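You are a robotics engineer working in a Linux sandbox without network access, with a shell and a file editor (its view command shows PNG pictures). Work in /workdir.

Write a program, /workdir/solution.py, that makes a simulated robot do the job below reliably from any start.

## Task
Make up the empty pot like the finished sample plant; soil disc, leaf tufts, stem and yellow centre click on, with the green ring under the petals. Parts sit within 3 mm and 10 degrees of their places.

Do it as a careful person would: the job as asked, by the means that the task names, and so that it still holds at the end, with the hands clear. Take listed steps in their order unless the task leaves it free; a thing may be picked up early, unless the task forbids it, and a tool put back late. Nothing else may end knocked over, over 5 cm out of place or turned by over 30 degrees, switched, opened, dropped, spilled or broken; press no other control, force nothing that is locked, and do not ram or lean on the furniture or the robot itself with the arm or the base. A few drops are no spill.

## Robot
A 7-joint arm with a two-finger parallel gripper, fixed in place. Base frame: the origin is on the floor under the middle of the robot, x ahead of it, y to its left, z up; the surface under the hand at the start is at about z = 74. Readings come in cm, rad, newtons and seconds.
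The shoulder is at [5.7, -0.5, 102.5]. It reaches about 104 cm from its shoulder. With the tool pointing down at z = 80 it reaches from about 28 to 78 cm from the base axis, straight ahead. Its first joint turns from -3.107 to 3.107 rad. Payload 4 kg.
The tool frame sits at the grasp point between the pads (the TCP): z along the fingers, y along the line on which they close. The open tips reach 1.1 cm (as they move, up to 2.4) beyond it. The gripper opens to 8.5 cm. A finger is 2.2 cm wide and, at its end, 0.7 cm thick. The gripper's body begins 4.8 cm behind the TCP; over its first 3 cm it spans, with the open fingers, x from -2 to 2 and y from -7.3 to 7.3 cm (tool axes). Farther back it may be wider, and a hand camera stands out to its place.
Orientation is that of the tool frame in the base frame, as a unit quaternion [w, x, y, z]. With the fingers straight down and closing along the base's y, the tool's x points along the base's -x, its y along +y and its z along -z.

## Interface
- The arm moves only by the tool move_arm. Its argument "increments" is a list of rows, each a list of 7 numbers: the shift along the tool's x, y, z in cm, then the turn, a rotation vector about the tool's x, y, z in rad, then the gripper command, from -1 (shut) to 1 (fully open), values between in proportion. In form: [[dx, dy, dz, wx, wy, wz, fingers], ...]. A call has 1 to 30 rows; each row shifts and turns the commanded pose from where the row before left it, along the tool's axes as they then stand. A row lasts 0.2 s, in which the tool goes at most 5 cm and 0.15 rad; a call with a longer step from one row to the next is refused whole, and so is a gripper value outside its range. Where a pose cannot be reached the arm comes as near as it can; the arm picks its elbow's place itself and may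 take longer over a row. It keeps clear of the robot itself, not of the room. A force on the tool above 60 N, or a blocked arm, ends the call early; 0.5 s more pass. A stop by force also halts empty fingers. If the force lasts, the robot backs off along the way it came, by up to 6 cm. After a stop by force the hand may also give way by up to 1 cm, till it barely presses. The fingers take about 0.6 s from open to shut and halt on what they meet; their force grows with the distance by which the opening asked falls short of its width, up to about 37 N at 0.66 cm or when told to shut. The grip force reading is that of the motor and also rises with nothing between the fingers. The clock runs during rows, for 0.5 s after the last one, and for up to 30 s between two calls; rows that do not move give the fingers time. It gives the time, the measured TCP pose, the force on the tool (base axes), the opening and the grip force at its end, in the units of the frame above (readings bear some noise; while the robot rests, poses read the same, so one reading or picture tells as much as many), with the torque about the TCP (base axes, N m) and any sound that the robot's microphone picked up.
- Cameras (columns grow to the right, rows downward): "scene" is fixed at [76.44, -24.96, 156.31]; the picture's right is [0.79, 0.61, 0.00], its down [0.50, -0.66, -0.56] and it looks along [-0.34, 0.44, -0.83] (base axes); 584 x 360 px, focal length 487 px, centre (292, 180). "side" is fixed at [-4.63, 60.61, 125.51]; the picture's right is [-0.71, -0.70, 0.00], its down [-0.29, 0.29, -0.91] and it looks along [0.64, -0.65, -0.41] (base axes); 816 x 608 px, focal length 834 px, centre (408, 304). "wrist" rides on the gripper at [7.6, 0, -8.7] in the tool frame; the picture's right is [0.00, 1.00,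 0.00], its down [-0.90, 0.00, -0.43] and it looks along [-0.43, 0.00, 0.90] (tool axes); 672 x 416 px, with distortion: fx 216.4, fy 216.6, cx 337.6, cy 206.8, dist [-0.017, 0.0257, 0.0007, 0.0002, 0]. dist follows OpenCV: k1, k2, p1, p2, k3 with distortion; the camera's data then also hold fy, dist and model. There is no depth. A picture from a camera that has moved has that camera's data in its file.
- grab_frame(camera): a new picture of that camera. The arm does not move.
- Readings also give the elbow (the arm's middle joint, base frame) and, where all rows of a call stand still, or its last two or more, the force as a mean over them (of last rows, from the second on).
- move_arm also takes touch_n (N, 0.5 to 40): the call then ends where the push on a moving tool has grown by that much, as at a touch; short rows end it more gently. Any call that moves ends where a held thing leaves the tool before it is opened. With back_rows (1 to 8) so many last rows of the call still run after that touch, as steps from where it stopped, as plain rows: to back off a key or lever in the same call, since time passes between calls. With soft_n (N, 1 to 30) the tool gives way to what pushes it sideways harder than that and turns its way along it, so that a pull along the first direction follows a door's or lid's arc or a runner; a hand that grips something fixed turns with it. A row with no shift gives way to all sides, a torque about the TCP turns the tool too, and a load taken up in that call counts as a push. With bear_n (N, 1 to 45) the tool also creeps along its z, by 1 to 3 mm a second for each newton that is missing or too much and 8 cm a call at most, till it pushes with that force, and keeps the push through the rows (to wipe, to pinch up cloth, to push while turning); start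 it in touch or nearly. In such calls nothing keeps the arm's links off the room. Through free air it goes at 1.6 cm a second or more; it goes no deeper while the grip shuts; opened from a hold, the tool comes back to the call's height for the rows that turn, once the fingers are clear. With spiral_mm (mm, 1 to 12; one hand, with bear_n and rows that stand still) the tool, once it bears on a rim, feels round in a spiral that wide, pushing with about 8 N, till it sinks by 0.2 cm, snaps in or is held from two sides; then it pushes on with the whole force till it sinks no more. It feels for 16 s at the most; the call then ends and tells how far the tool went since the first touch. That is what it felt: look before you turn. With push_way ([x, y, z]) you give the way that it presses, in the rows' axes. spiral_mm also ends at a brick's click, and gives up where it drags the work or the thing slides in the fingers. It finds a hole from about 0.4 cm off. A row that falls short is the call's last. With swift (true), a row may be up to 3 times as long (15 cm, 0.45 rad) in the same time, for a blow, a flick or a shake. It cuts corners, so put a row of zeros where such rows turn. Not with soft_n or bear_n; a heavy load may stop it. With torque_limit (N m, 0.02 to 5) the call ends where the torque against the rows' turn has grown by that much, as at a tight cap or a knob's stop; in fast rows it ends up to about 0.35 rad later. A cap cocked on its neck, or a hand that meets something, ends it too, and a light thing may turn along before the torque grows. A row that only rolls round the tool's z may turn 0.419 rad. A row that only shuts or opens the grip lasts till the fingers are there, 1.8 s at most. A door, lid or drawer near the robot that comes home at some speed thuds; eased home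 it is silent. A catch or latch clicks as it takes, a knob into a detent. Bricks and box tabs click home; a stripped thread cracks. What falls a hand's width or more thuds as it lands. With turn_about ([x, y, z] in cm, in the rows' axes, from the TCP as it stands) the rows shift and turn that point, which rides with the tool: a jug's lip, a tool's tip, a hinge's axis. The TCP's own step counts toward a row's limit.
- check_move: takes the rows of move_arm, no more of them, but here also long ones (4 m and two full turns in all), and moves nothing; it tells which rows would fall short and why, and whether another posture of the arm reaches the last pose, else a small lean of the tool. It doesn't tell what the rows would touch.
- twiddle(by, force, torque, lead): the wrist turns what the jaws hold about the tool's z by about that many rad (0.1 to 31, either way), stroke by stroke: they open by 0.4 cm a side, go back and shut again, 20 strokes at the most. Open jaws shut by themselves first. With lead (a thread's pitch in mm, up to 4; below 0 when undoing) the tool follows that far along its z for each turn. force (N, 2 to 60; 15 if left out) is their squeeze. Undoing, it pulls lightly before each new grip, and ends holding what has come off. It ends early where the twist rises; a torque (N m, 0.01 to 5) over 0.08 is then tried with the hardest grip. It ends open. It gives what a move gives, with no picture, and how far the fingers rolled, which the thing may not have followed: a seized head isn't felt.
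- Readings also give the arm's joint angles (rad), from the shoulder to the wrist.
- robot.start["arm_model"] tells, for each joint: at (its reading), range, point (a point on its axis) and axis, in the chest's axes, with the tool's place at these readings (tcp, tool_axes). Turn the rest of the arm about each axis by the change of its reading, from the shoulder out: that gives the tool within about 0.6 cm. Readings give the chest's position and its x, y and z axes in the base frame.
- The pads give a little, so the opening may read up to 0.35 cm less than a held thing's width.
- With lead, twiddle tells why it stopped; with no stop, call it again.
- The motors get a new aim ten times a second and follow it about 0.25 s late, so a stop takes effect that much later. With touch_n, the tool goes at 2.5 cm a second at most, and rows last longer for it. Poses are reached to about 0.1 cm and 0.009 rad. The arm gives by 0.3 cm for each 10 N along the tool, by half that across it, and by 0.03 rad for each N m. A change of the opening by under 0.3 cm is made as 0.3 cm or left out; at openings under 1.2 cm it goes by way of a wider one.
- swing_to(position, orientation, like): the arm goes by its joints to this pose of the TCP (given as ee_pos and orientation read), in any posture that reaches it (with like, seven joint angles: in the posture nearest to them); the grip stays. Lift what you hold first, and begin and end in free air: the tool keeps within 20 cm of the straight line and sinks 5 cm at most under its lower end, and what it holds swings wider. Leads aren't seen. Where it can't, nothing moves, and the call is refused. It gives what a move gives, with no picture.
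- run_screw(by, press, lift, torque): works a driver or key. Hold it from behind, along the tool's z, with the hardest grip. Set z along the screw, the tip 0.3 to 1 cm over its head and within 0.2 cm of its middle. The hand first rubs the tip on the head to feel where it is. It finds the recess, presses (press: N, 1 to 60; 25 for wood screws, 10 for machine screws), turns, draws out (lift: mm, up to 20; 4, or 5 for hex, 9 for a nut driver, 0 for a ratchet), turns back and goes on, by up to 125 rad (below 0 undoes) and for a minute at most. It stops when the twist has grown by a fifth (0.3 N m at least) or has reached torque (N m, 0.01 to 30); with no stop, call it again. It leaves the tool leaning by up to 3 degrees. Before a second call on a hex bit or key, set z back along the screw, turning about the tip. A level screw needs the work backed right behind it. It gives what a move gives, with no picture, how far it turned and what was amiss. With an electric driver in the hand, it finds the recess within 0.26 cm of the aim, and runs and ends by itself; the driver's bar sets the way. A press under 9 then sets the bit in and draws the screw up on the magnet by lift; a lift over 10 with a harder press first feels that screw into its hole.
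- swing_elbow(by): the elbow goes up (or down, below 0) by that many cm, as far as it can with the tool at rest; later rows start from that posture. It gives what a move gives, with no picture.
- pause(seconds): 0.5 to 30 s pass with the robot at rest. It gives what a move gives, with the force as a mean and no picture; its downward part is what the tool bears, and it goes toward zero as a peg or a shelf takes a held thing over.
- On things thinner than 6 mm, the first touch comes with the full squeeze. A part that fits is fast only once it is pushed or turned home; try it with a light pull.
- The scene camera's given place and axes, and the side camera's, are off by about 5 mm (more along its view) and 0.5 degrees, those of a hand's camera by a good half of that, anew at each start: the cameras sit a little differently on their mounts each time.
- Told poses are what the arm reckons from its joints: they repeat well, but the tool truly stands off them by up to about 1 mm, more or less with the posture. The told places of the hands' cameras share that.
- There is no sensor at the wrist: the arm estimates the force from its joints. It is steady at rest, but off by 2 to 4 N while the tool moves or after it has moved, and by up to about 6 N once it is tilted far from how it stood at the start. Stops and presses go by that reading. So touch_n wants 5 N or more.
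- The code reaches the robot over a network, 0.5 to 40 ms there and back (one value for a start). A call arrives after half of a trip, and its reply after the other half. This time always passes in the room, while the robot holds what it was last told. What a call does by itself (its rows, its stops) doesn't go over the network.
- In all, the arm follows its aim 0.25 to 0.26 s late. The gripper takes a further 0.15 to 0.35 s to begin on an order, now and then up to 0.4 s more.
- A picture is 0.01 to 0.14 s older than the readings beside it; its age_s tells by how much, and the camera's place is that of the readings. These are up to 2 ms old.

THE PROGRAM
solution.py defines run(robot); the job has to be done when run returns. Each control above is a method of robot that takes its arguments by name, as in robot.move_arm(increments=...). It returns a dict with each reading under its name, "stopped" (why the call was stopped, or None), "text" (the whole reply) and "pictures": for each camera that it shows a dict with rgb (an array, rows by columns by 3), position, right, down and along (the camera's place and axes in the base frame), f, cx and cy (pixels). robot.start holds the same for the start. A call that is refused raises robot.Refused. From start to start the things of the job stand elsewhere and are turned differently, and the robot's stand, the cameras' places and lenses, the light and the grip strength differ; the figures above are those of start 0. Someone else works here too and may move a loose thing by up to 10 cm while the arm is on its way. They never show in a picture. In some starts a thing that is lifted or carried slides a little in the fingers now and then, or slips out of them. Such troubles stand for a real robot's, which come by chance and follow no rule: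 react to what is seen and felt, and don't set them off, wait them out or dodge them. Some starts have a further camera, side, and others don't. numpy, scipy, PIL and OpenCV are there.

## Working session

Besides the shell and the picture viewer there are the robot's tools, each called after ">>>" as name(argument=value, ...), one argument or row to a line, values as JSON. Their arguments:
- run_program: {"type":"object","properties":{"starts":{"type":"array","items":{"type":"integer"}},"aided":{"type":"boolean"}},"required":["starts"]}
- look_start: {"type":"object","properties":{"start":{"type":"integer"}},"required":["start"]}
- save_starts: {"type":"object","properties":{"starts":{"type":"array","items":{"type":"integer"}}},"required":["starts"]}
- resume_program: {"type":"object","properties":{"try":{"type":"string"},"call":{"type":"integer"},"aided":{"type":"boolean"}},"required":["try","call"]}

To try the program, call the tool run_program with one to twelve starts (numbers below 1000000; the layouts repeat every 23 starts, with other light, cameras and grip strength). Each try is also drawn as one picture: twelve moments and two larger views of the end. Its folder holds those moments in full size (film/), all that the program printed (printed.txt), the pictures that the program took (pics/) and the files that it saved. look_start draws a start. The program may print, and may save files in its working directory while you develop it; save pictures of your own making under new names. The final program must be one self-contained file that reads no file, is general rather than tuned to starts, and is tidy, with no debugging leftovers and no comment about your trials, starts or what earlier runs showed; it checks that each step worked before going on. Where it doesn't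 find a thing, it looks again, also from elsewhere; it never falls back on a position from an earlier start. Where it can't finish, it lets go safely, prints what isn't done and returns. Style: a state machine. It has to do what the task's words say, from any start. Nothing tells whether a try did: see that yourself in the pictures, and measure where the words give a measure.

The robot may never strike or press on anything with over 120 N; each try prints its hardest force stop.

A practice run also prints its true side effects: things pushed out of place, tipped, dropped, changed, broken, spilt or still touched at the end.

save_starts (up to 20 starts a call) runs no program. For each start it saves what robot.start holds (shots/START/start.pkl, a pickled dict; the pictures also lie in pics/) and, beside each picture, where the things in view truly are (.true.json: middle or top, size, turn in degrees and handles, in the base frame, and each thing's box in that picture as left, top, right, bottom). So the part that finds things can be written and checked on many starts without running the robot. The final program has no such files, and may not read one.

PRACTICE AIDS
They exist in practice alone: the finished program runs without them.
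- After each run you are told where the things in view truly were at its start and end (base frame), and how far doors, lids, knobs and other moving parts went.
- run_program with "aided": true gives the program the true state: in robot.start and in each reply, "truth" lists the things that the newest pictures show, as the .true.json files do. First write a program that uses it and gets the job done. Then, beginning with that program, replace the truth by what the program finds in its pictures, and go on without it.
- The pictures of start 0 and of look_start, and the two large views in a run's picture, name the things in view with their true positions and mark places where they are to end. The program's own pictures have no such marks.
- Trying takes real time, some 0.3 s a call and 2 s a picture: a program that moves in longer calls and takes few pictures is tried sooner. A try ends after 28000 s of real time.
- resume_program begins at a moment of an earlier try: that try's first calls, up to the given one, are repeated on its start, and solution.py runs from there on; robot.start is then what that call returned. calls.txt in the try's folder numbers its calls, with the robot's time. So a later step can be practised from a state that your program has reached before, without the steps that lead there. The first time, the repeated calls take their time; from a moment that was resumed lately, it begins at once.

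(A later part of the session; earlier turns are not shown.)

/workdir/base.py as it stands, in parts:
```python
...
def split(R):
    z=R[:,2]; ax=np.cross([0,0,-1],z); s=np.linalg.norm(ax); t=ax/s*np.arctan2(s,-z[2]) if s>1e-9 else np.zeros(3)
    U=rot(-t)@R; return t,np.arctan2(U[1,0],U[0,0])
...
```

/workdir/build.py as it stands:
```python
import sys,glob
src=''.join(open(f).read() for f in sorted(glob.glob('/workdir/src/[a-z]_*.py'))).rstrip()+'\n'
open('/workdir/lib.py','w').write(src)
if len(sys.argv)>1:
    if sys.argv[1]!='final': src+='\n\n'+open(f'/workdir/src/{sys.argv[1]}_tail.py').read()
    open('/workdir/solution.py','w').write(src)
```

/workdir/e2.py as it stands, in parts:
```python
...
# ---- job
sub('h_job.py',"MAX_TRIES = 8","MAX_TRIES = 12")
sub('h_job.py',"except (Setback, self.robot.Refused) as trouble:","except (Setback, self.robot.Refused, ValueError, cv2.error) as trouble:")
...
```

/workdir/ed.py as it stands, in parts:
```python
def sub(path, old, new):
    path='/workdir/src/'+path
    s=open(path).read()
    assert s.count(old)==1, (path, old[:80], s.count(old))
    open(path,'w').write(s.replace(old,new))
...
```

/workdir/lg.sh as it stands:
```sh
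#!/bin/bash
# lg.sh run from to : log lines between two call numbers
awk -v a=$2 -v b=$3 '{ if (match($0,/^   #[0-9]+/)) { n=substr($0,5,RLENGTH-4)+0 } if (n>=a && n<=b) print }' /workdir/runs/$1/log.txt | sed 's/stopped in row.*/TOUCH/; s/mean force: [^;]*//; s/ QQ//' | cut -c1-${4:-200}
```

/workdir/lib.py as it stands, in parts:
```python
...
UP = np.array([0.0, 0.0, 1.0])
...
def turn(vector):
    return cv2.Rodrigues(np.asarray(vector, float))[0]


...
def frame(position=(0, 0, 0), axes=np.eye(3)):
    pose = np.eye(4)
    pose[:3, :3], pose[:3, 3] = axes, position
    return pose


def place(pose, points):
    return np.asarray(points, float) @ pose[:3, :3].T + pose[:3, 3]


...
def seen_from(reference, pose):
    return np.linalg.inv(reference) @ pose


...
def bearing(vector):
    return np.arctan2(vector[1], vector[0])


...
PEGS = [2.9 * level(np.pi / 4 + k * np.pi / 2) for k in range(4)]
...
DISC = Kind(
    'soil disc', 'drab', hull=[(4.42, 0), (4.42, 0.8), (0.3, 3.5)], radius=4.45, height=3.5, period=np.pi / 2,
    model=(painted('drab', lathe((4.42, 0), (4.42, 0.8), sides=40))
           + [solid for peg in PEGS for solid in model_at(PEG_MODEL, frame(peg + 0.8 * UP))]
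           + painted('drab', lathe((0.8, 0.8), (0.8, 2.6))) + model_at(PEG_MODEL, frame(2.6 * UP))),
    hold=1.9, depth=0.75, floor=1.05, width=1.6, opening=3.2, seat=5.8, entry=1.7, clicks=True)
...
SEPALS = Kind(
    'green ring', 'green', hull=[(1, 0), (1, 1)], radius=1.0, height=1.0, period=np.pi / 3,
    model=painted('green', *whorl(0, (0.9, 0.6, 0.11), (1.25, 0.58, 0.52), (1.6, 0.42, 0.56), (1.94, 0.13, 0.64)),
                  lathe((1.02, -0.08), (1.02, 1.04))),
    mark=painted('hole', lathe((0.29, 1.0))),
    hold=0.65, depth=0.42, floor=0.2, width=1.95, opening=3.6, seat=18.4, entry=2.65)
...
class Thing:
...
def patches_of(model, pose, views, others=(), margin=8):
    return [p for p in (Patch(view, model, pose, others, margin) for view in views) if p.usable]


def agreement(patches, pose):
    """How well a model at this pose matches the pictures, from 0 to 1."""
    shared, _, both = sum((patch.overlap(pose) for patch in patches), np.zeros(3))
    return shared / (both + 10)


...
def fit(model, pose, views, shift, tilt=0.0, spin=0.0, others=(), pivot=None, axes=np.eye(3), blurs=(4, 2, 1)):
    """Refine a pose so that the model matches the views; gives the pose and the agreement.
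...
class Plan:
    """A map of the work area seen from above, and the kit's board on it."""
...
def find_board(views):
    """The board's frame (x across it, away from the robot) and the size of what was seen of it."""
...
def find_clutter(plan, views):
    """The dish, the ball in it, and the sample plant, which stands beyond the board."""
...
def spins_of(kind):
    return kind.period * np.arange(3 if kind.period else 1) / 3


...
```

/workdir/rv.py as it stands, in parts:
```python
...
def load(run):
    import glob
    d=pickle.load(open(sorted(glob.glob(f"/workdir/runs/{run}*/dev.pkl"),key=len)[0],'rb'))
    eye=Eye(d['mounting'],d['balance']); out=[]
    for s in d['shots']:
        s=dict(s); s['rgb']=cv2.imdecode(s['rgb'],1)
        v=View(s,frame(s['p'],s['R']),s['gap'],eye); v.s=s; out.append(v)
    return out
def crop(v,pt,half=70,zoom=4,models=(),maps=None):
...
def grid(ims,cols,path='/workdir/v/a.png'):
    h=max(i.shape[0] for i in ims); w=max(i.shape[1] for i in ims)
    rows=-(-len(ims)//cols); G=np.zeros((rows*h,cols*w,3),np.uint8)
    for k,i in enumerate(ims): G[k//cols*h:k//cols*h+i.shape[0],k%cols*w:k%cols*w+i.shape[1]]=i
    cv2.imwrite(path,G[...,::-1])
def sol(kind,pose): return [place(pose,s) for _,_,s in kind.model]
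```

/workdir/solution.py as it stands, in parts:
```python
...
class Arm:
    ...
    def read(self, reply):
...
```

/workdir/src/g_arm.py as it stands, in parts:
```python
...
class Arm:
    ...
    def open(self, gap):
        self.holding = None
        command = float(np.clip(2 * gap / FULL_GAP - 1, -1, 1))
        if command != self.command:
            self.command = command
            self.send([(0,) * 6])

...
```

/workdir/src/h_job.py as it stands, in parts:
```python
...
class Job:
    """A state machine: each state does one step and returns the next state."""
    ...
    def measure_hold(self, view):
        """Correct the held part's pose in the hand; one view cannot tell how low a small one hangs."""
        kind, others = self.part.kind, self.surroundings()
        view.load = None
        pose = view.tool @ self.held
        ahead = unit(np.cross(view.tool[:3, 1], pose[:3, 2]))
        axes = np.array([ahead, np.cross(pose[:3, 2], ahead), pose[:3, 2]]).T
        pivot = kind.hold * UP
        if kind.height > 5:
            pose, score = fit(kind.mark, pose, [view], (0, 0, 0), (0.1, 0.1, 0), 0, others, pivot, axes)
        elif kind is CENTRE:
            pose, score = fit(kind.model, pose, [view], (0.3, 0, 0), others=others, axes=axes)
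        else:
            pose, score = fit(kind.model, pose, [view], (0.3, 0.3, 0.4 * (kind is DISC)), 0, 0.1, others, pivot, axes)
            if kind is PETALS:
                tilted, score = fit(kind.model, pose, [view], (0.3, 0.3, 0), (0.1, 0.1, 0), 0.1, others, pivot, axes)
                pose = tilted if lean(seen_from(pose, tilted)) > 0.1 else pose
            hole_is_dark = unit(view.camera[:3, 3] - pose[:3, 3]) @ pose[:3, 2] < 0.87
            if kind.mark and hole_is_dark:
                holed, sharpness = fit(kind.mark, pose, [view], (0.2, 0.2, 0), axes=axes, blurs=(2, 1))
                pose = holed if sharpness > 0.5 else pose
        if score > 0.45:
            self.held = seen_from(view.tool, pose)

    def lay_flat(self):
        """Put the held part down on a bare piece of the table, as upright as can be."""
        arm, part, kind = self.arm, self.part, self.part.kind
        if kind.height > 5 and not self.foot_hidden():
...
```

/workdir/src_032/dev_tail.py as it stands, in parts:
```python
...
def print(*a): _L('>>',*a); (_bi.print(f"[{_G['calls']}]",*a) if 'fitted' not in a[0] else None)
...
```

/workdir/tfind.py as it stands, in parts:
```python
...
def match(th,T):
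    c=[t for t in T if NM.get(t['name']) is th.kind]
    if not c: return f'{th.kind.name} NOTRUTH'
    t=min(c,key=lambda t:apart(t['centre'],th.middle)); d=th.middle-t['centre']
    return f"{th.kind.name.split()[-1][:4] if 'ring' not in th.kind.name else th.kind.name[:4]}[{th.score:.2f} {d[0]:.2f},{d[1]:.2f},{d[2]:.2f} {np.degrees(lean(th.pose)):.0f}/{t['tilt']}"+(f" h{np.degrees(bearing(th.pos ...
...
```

```bash
cd /workdir && python3 summ2.py 034 | cut -c1-230 && bash lg.sh 034_start63 195 470 150 | grep -v "pic [0-9]*$" | sed 's/ q=\[[^]]*\]//' | grep -v "^   #.* [0-9]*r  \[" | sed "s/{'touch_n': 5.0}//" | cut -c1-135 | head -90
```

```text
034_start49 fitted 9 taps 1 1 1 1 1 1 1 1 1 | snaps 14 14 15 13 16 13 12 | side stem 2.4 centre 1.8 | #243:flat
034_start50 fitted 9 taps 1 1 1 1 5 1 1 1 1 | snaps 16 16 17 15 16 15 17 | side stem 3.1 centre 4.2 | #99:flat; #100:lay_flat: the part slipped in the fingers; #161:flat; #208:flat
034_start51 fitted 9 taps 1 3 1 1 3 2 1 1 1 | snaps 18 18 17 17 18 14 17 | side stem 4.7 centre 4.2 | #274:flat
034_start53 fitted 9 taps 1 3 3 4 1 1 1 1 1 | snaps 14 12 16 14 7 13 17 | side stem 3.1 centre 4.0 | #107:flat; #201:flat; #273:flat
034_start54 fitted 9 taps 1 1 1 1 1 1 2 1 1 | snaps 16 16 15 18 17 15 13 | side stem 2.5 centre 2.0 | 
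034_start56 fitted 9 taps 1 1 1 1 1 1 1 1 1 | snaps 18 13 17 12 13 14 14 | side stem 3.0 centre 1.5 | 
034_start57 fitted 9 taps 1 1 1 1 1 2 1 1 1 | snaps 16 15 15 13 14 13 13 | side stem 2.1 centre 2.7 | #71:flat; #118:flat; #165:flat
034_start58 fitted 9 taps 1 1 1 1 1 1 1 2 1 | snaps 14 14 14 13 16 15 16 | side stem 2.5 centre 2.8 | 
034_start60 fitted 9 taps 1 1 1 1 1 1 1 2 2 | snaps 15 16 16 13 14 13 16 | side stem 2.7 centre 2.6 | #121:flat
034_start61 fitted 9 taps 1 1 1 1 1 1 1 2 1 | snaps 18 14 15 14 12 13 15 | side stem 3.8 centre 2.4 | 
034_start62 fitted 9 taps 1 2 1 1 7 1 1 2 1 | snaps 15 16 12 14 15 13 15 | side stem 1.6 centre 1.7 | 
034_start63 fitted 9 taps 1 1 1 1 1 1 55 2 1 | snaps 14 16 18 14 15 15 14 | side stem 2.8 centre 3.4 | #280:the green ring did not go in; #352:the green ring did not go in; #420:the green ring did not go in; #420:flat
   #195 4r {'bear_n': 10} [59.15, 1.0, 94.13] F[-2.1, -1.2, 10.6] g1.16 rel [0.11 0.01 0.12] 
   #197 4r {'bear_n': 12} [59.1, 0.98, 94.12] F[-1.5, -0.8, 12.2] g1.16 rel [ 0.1  -0.01  0.11] 
   #198 4r {'bear_n': 14} [59.09, 0.99, 94.12] F[-1.3, -0.9, 13.4] g1.16 rel [0.11 0.   0.11] 
   #199 4r {'bear_n': 16} [59.06, 0.97, 94.02] F[-2.1, -1.9, 14.8] g1.16 rel [ 0.08 -0.02  0.01] ; heard: snap
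== release stem t=285.9 call=200
      fit n=25 v=1 score 0.78 moved [0.02 0.01 0.  ] rot [0.   0.   0.12]
>> stem fitted
== choose  t=288.3 call=203
== inspect green ring t=288.3 call=203
    green ring [ 45.13 -10.35  74.5 ] lean 0 h0 err [0.13 0.05 0.  ] tilt 0
== grasp green ring t=295.4 call=207
      fit n=7 v=1 score 0.92 moved [-0.04  0.01  0.  ] rot [0. 0. 0.]
   #212 6r {'touch_n': 7} [45.07, -10.33, 76.53] F[-0.4, -0.7, 1.1] g3.59  
   #215 4r {'touch_n': 25} [45.07, -10.29, 78.03] F[-1.9, 0.1, -0.9] g2.0  
    held [0.   0.   2.53] [ 0.01 -0.   -1.  ] green ring [ 45.07 -10.32  78.51] lean 0 h176 err [-0.03 -0.02  0.01] tilt 0
== aim green ring t=306.7 call=216
      fit n=25 v=2 score 0.83 moved [-0.02 -0.04  0.  ] rot [-0.   -0.   -0.04]
      fit n=3 v=2 score 0.76 moved [-0.   -0.06  0.  ] rot [0. 0. 0.]
      fit n=7 v=1 score 0.79 moved [-0.17  0.57  0.  ] rot [ 0.   -0.    1.06]
      fit n=1 v=1 score 0.00 moved [0.01 0.47 0.  ] rot [0. 0. 0.]
    held [-0.16 -0.57  2.53] [ 0.01 -0.   -1.  ] green ring [59.08 -4.37 98.45] lean 0 h-30 err [-0.22  0.63 -0.05] tilt 0
    seat [59.11  0.9  93.3 ] vs pot [-0.   -0.06  0.  ] pot [59.12  0.96 78.65] lean 0 h94 err [0.02 0.06 0.05] tilt 0
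== insert green ring t=312.9 call=220
   #223 21r  [59.29, 0.26, 98.48] F[-1.7, -0.6, 1.8] g1.92 rel [ 0.03 -0.06  2.65] TOUCH
   #226 21r  [59.17, 0.38, 98.48] F[-1.1, -0.9, 1.0] g1.92 rel [-0.05  0.05  2.7 ] TOUCH
   #229 21r  [59.12, 0.22, 98.47] F[-1.2, -0.1, 0.7] g1.92 rel [-0.1  -0.1   2.69] TOUCH
   #232 21r  [59.29, 0.49, 98.47] F[-2.3, -0.5, 1.1] g1.92 rel [0.07 0.17 2.69] TOUCH
   #235 21r  [59.42, 0.33, 98.47] F[-1.2, -0.1, 1.2] g1.92 rel [0.2  0.01 2.69] TOUCH
   #238 21r  [59.05, 0.34, 98.48] F[-1.7, -0.1, 1.0] g1.92 rel [-0.17  0.02  2.7 ] TOUCH
   #242 21r  [59.29, 0.1, 98.48] F[-2.4, -0.2, 0.6] g1.92 rel [ 0.07 -0.22  2.7 ] TOUCH
   #245 21r  [59.11, 0.47, 98.49] F[-1.3, 0.2, 0.5] g1.92 rel [-0.11  0.15  2.71] TOUCH
   #248 21r  [59.12, 0.14, 98.49] F[-0.4, -0.3, 1.4] g1.92 rel [-0.1  -0.18  2.71] TOUCH
   #251 21r  [59.42, 0.17, 98.48] F[-1.2, -1.4, 0.9] g1.92 rel [ 0.2  -0.17  2.7 ] TOUCH
   #254 21r  [59.41, 0.49, 98.51] F[-0.5, -0.4, 0.5] g1.92 rel [0.18 0.17 2.73] TOUCH
   #257 21r  [59.24, 0.59, 98.5] F[-1.2, 0.2, 1.4] g1.92 rel [0.02 0.25 2.72] TOUCH
   #260 21r  [58.95, 0.22, 98.5] F[-0.8, -0.9, 0.9] g1.92 rel [-0.28 -0.1   2.72] TOUCH
   #263 21r  [59.26, 0.35, 98.47] F[-1.0, -0.2, 1.1] g1.92 rel [0.04 0.03 2.69] TOUCH
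   #266 21r  [58.98, 0.45, 98.49] F[-0.1, -1.5, 1.1] g1.92 rel [-0.24  0.11  2.71] TOUCH
   #271 21r  [59.13, 0.67, 98.49] F[-1.3, -1.3, 1.0] g1.92 rel [-0.09  0.35  2.71] TOUCH
   #276 21r  [59.18, -0.05, 98.47] F[-0.6, -0.8, 0.7] g1.89 rel [-0.04 -0.37  2.69] TOUCH
   #279 21r  [59.56, 0.32, 98.49] F[-0.9, -0.7, 1.1] g1.89 rel [ 0.34 -0.02  2.71] TOUCH
>> the green ring did not go in
== aim green ring t=376.3 call=280
      fit n=25 v=2 score 0.83 moved [-0.01 -0.01  0.  ] rot [-0.   -0.   -0.29]
      fit n=3 v=2 score 0.75 moved [ 0.01 -0.07  0.  ] rot [0. 0. 0.]
      fit n=7 v=1 score 0.79 moved [0.04 0.03 0.  ] rot [-0.   -0.01  1.87]
      fit n=1 v=1 score 0.00 moved [0.02 0.44 0.  ] rot [0. 0. 0.]
    held [-0.09 -0.6   2.48] [ 0.01 -0.   -1.  ] green ring [59.14 -5.01 98.53] lean 0 h-91 err [-0.06  0.59  0.03] tilt 0
    seat [59.11  0.88 93.3 ] vs pot [ 0.01 -0.07  0.  ] pot [59.1   0.95 78.65] lean 0 h94 err [0.   0.05 0.05] tilt 0
== insert green ring t=380.6 call=284
   #287 21r  [59.29, 0.27, 98.48] F[-1.1, -0.2, 0.5] g1.89 rel [0.14 0.02 2.7 ] TOUCH
   #290 21r  [59.14, 0.27, 98.5] F[-1.2, 0.1, 1.0] g1.89 rel [-0.03 -0.02  2.71] TOUCH
   #295 21r  [59.14, 0.43, 98.5] F[-2.0, -1.3, 1.0] g1.89 rel [-0.03  0.14  2.71] TOUCH
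   #298 21r  [59.21, 0.07, 98.47] F[-0.7, -0.7, 0.7] g1.89 rel [ 0.04 -0.19  2.69] TOUCH
   #301 21r  [59.02, 0.27, 98.48] F[-0.8, -0.6, 0.1] g1.89 rel [-0.14 -0.03  2.69] TOUCH
   #306 21r  [59.33, 0.47, 98.49] F[-1.4, -0.3, 1.1] g1.89 rel [0.15 0.21 2.71] TOUCH
   #310 21r  [59.06, 0.09, 98.47] F[-0.7, -1.0, 1.5] g1.89 rel [-0.1  -0.18  2.69] TOUCH
   #313 21r  [59.01, 0.39, 98.5] F[-1.0, -0.7, 1.5] g1.89 rel [-0.16  0.09  2.71] TOUCH
   #317 21r  [59.36, 0.13, 98.48] F[-0.7, 0.0, 1.5] g1.89 rel [ 0.2  -0.13  2.7 ] TOUCH
   #320 21r  [59.08, 0.6, 98.48] F[-0.9, 0.3, 3.0] g1.89 rel [-0.1   0.31  2.69] TOUCH
   #323 21r  [59.47, 0.3, 98.48] F[-0.4, -1.2, 1.1] g1.89 rel [0.3  0.05 2.7 ] TOUCH
   #328 21r  [58.9, 0.25, 98.5] F[0.2, 0.0, 1.3] g1.89 rel [-0.27 -0.05  2.71] TOUCH
   #331 21r  [59.19, 0.39, 98.47] F[-1.3, -1.0, 1.1] g1.89 rel [0.02 0.1  2.68] TOUCH
   #334 21r  [59.25, 0.19, 98.48] F[-0.6, 0.0, 1.1] g1.89 rel [ 0.09 -0.08  2.7 ] TOUCH
   #337 21r  [58.92, 0.45, 98.49] F[-0.7, 0.2, 1.6] g1.89 rel [-0.25  0.18  2.71] TOUCH
   #341 21r  [59.22, 0.5, 98.49] F[-1.3, 0.0, 0.1] g1.89 rel [0.05 0.21 2.7 ] TOUCH
   #346 21r  [58.98, 0.14, 98.48] F[-1.9, 0.4, 2.2] g1.89 rel [-0.18 -0.14  2.7 ] TOUCH
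   #351 21r  [59.12, 0.01, 98.47] F[-1.2, -0.4, 0.9] g1.89 rel [-0.04 -0.28  2.68] TOUCH
>> the green ring did not go in
== aim green ring t=450.2 call=352
      fit n=25 v=2 score 0.82 moved [0.   0.03 0.  ] rot [0.   0.   0.27]
      fit n=3 v=2 score 0.74 moved [ 0.02 -0.07  0.  ] rot [0. 0. 0.]
      fit n=7 v=1 score 0.80 moved [-0.06  0.02  0.  ] rot [0.   0.01 1.11]
      fit n=1 v=1 score 0.00 moved [ 0.02  0.4  -0.  ] rot [0. 0. 0.]
    held [-0.15 -0.62  2.48] [ 0.01 -0.   -1.  ] green ring [59.12 -5.08 98.46] lean 0 h60 err [-0.18  0.62 -0.04] tilt 0
    seat [59.12  0.91 93.3 ] vs pot [ 0.02 -0.07  0.  ] pot [59.1   0.98 78.65] lean 0 h94 err [0.   0.08 0.05] tilt 0
== insert green ring t=453.7 call=356
   #359 21r  [59.26, 0.28, 98.39] F[-1.7, 0.2, 1.1] g1.84 rel [0.01 0.   2.61] TOUCH
   #362 21r  [59.1, 0.32, 98.4] F[-1.1, -1.3, 0.1] g1.84 rel [-0.11  0.03  2.71] TOUCH
   #365 21r  [59.19, 0.17, 98.4] F[-1.4, -1.0, 1.4] g1.84 rel [ 0.   -0.14  2.7 ] TOUCH
   #368 21r  [59.28, 0.37, 98.38] F[-0.9, -0.1, 1.0] g1.84 rel [0.07 0.08 2.69] TOUCH
   #371 21r  [59.18, 0.58, 98.4] F[-1.7, 0.2, 0.4] g1.84 rel [-0.01  0.3   2.71] TOUCH
   #376 21r  [59.1, 0.14, 98.4] F[-1.2, 0.5, 2.1] g1.84 rel [-0.09 -0.14  2.71] TOUCH
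   #379 21r  [59.39, 0.19, 98.4] F[-1.5, -0.7, 1.0] g1.84 rel [ 0.18 -0.12  2.7 ] TOUCH
   #382 21r  [59.12, 0.44, 98.39] F[-1.5, -0.7, 1.5] g1.84 rel [-0.06  0.16  2.7 ] TOUCH
   #387 21r  [59.43, 0.26, 98.38] F[-1.8, 0.0, 1.1] g1.84 rel [ 0.23 -0.03  2.69] TOUCH
   #391 21r  [59.02, 0.23, 98.41] F[-0.9, -0.4, 0.9] g1.84 rel [-0.18 -0.06  2.72] TOUCH
   #394 21r  [59.4, 0.43, 98.38] F[-1.6, -0.2, 0.9] g1.84 rel [0.2  0.14 2.69] TOUCH
   #397 21r  [58.99, 0.4, 98.41] F[-0.7, -0.8, 1.3] g1.84 rel [-0.21  0.11  2.72] TOUCH
   #400 21r  [59.28, 0.02, 98.41] F[-1.1, -1.4, 0.8] g1.84 rel [ 0.08 -0.29  2.71] TOUCH
```

```bash
cd /workdir && cat > t15.py <<'E'
from rv import *
vs=[v for v in load('034_start63') if v.s['tag']=='aim' and v.s['kind']=='green ring']
ims=[]
for v in vs[:2]:
    p=v.tool@v.s['held']
    ims+= [crop(v,p[:3,3],65,3,[(sol(SEPALS,p),(255,0,0))]),crop(v,p[:3,3],65,3,maps=['green','green','hole'])]
grid(ims,2)
E
python3 t15.py; python3 - <<'E'
import re,glob
import numpy as np
res={}
for d in sorted(glob.glob('/workdir/runs/03[34]_*')+glob.glob('/workdir/runs/02[57]_*')):
    st=''
    for l in open(d+'/log.txt'):
        if l.startswith('=='): st=l.split()[1]
        m=re.match(r'\s+held \[(.*?)\] \[(.*?)\] ([a-z ]+) \[.*err \[(.*?)\]',l)
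        if m and st=='aim':
            h=np.array(m[1].split(),float); a=np.array(m[2].split(),float); k=m[3]
            hold={'soil disc':1.9,'leaf tuft':5.9,'stem':9.9,'green ring':.65,'petal ring':1.3,'yellow centre':1.1}[k]
            res.setdefault(k,[]).append((round(h[1]+a[1]*hold,2),d[-11:]))
for k,v in res.items(): v.sort(); print(k,len(v),[x[0] for x in v[:5]],[x[0] for x in v[-5:]])
E
```

```text
soil disc 36 [np.float64(-0.06), np.float64(-0.05), np.float64(-0.05), np.float64(-0.04), np.float64(-0.04)] [np.float64(0.06), np.float64(0.08), np.float64(0.08), np.float64(0.09), np.float64(0.11)]
leaf tuft 150 [np.float64(-0.03), np.float64(-0.03), np.float64(-0.03), np.float64(-0.03), np.float64(-0.03)] [np.float64(0.03), np.float64(0.03), np.float64(0.03), np.float64(0.03), np.float64(0.03)]
stem 36 [np.float64(-0.05), np.float64(-0.05), np.float64(-0.05), np.float64(-0.04), np.float64(-0.04)] [np.float64(0.03), np.float64(0.05), np.float64(0.05), np.float64(0.05), np.float64(0.05)]
green ring 40 [np.float64(-0.62), np.float64(-0.62), np.float64(-0.6), np.float64(-0.57), np.float64(-0.07)] [np.float64(0.04), np.float64(0.04), np.float64(0.04), np.float64(0.05), np.float64(0.06)]
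petal ring 36 [np.float64(-0.14), np.float64(-0.09), np.float64(-0.06), np.float64(-0.06), np.float64(-0.05)] [np.float64(0.03), np.float64(0.03), np.float64(0.05), np.float64(0.06), np.float64(0.09)]
yellow centre 37 [np.float64(0.0), np.float64(0.0), np.float64(0.0), np.float64(0.0), np.float64(0.0)] [np.float64(0.0), np.float64(0.0), np.float64(0.0), np.float64(0.0), np.float64(0.0)]
```

View /workdir/v/a.png

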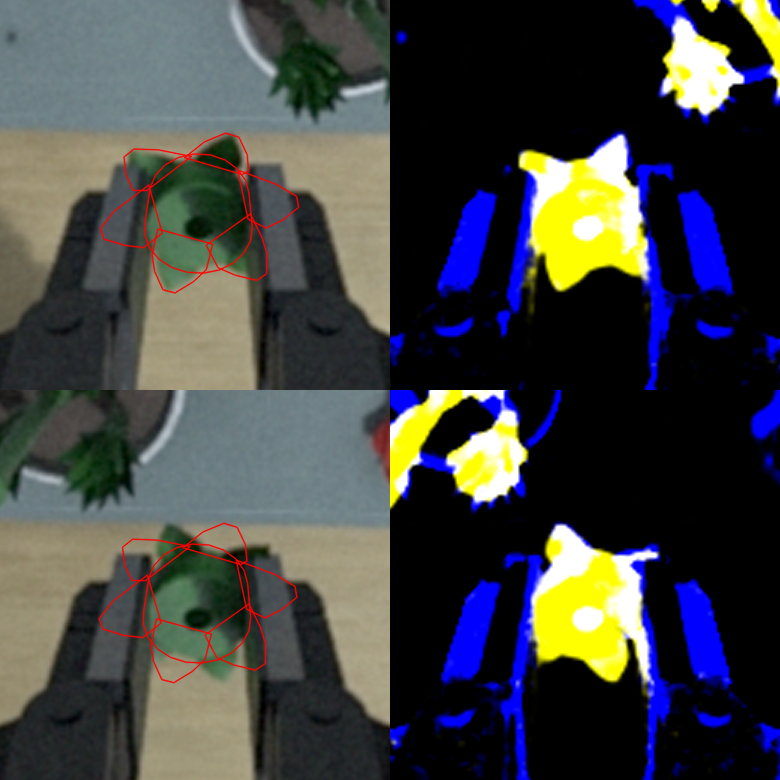

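```bash
cd /workdir && cp lib.py lib_old.py && cat > /tmp/e.py <<'E'
from ed import *
sub('h_job.py','''            pose, score = fit(kind.model, pose, [view], (0.3, 0.3, 0.4 * (kind is DISC)), 0, 0.1, others, pivot, axes)
''','''            starts = [pose @ frame(axes=turn(UP * spin)) for spin in ([0] if kind is DISC else spins_of(kind))]
            pose, score = max((fit(kind.model, start, [view], (0.3, 0.3, 0.4 * (kind is DISC)), 0, 0.2, others,
                                   pivot, axes) for start in starts), key=lambda result: result[1])
''')
sub('h_job.py','''        if score > 0.45:
            self.held = seen_from(view.tool, pose)
''','''        held = seen_from(view.tool, pose)
        between_pads = abs(place(held, pivot)[1]) < 0.25
        if score > 0.45 and between_pads:
            self.held = held
''')
E
python3 /tmp/e.py && python3 build.py && cat > t19.py <<'E'
from rv import *
import lib_old, glob
class R:
    Refused=Exception
    start=dict(orientation=[0,0,1,0],ee_pos=[48.3,9.2,101.9],finger_gap=8.5,force=[0,0,0],**{'joint angles':[0]*7})
big=0;n=0
for d in sorted(glob.glob('runs/03[34]_*')):
    run=d.split('/')[-1]; allv=load(run)
    for name,kn,tn in(('green ring','SEPALS','sepal ring'),('petal ring','PETALS','petal ring'),('soil disc','DISC','soil disc')):
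        vs=[v for v in allv if v.s['tag']=='aim' and v.s['kind']==name]
        v=vs[0 if kn=='DISC' else 1]; out=[]
        for L in(lib_old,lib):
            j=L.Job(R()); j.part=L.Thing(getattr(L,kn),np.eye(4)); j.held=v.s['held'].copy(); j.measure_hold(v); out.append(j.held)
        dd=out[1][:3,3]-out[0][:3,3]; n+=1
        if np.abs(dd).max()>0.04: big+=1; print(run,name,'before',v.s['held'][:3,3],'old',out[0][:3,3],'new',out[1][:3,3])
print(big,'of',n,'differ')
E
python3 t19.py
```

```text
0 of 72 differ
```

```bash
cd /workdir && diff lib.py lib_old.py | head -8; cat > t20.py <<'E'
from rv import *
import lib_old
class R:
    Refused=Exception
    start=dict(orientation=[0,0,1,0],ee_pos=[48.3,9.2,101.9],finger_gap=8.5,force=[0,0,0],**{'joint angles':[0]*7})
allv=load('034_start63'); vs=[v for v in allv if v.s['tag']=='aim' and v.s['kind']=='green ring']; v=vs[1]
sv=[x for x in allv if x.s['tag']=='survey']
for L in(lib_old,lib):
  for mode in('none','plant','all'):
    j=L.Job(R()); j.part=L.Thing(L.SEPALS,np.eye(4)); j.held=v.s['held'].copy()
    if mode!='none':
        j.pot=L.Thing(L.POT,frame([59.12,0.96,74.9])); j.seated=[L.Thing(L.DISC,frame(UP*5.8))]+[L.Thing(L.TUFT,frame(p+UP*6.6)) for p in PEGS]+[L.Thing(L.STEM,frame(UP*8.4))]
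    if mode=='all':
        j.board=L.find_board(sv)[0]; j.plan=L.Plan(j.board,(-45,-55),(35,60),0.3); j.clutter=L.find_clutter(j.plan,sv)
    j.measure_hold(v); print(L.__name__,mode,j.held[:3,3], round(np.degrees(bearing(j.held[:,0]))))
print(v.s['held'][:3,3],np.degrees(bearing(v.s['held'][:,0])), v.gap)
p=v.tool@v.s['held']
for a in range(-30,31,10):
    q=p@frame(axes=turn(UP*np.radians(a))); print(a,round(agreement(patches_of(SEPALS.model,q,[v]),q),2),end=' | ')
E
python3 t20.py
```

```text
1587,1589c1587
<             starts = [pose @ frame(axes=turn(UP * spin)) for spin in ([0] if kind is DISC else spins_of(kind))]
<             pose, score = max((fit(kind.model, start, [view], (0.3, 0.3, 0.4 * (kind is DISC)), 0, 0.2, others,
<                                    pivot, axes) for start in starts), key=lambda result: result[1])
---
>             pose, score = fit(kind.model, pose, [view], (0.3, 0.3, 0.4 * (kind is DISC)), 0, 0.1, others, pivot, axes)
1597,1600c1595,1596
<         held = seen_from(view.tool, pose)
lib_old none [0.01 0.02 2.53] -32
lib_old plant [-0.16 -0.57  2.53] -42
lib_old all [-0.16 -0.57  2.53] -42
lib none [0.01 0.03 2.53] -74
lib plant [0.01 0.03 2.53] -74
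lib all [0.01 0.03 2.53] -74
[0.   0.   2.53] -41.194915537125986 1.92
-30 0.87 | -20 0.84 | -10 0.77 | 0 0.73 | 10 0.74 | 20 0.79 | 30 0.87 | 
```

```bash
cd /workdir && rm lib_old.py && python3 build.py final && rm -rf src_035 && cp -r src src_035 && awk 'length>120' solution.py | wc -l && grep -n "open(\|pickle\|truth\|import " solution.py | grep -v "arm.open\|def open" ; grep -n "#" solution.py | grep -v "# ---" | cut -c1-150 | sed 's/^\([0-9]*\):.*# /\1: /' ; md5sum solution.py; cat > ver.py <<'E'
"""verdict of unaided tries from their printed output"""
import sys,glob
for d in sorted(glob.glob(f'/workdir/runs/{sys.argv[1]}_*')):
    L=open(d+'/printed.txt').read().strip().split('\n')
    print(d.split('/')[-1],sum('fitted' in l for l in L),'|','; '.join(l for l in L if 'fitted' not in l)[:300])
E
```

```text
0
8:from contextlib import suppress
9:from dataclasses import dataclass, field, replace
11:import cv2
12:import numpy as np
13:from scipy.ndimage import map_coordinates, maximum_filter1d
14:from scipy.optimize import least_squares
15:from scipy.spatial.transform import Rotation
20: from its middle
167: Outlines in the plane (ln R/G, ln B/G) once the wood is balanced, and their edges' softness.
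303: Edges of an open finger pad that stand out against the table: ends and number of samples.
352: painted solids, as the colour maps show them
353: (radius, height) pairs of the shape that it rests on
356: angle after which it looks the same again; 0 if it is round
357: height of the point that the pads take
358: how far the finger tips reach past that point
359: height that the finger tips have to stay above
360: opening when it is held
361: opening to come down on it with
362: height of its place above the pot's underside
363: how far above its place it first meets what takes it
365: lean of its axis when it lies on its side
366: the foot or the hole, which shows best where it is in the hand
443: whether it rests on or against something else
908: how far the arm's aim lies beyond the tool for each newton that it pushes with
940: the upper arm would stand upright, where the first joint winds up
1133: how near the finger tips may come to the ground
1163: parts in place, with their poses in the pot's frame
1164: the loose part that is being worked on
1165: its pose in the tool frame, while it is held
1166: its place, in the pot's frame
1167: the same place in the base frame, as last measured
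1168: headings of the hand from which it could not be taken
1278: Each round twists the elbow a little, so it goes the way that untwists it.
1426: Its two ends differ little, so each is looked at from well out in front of it.
3ba3e419dc7666202e3116d1375d6423  solution.py
```

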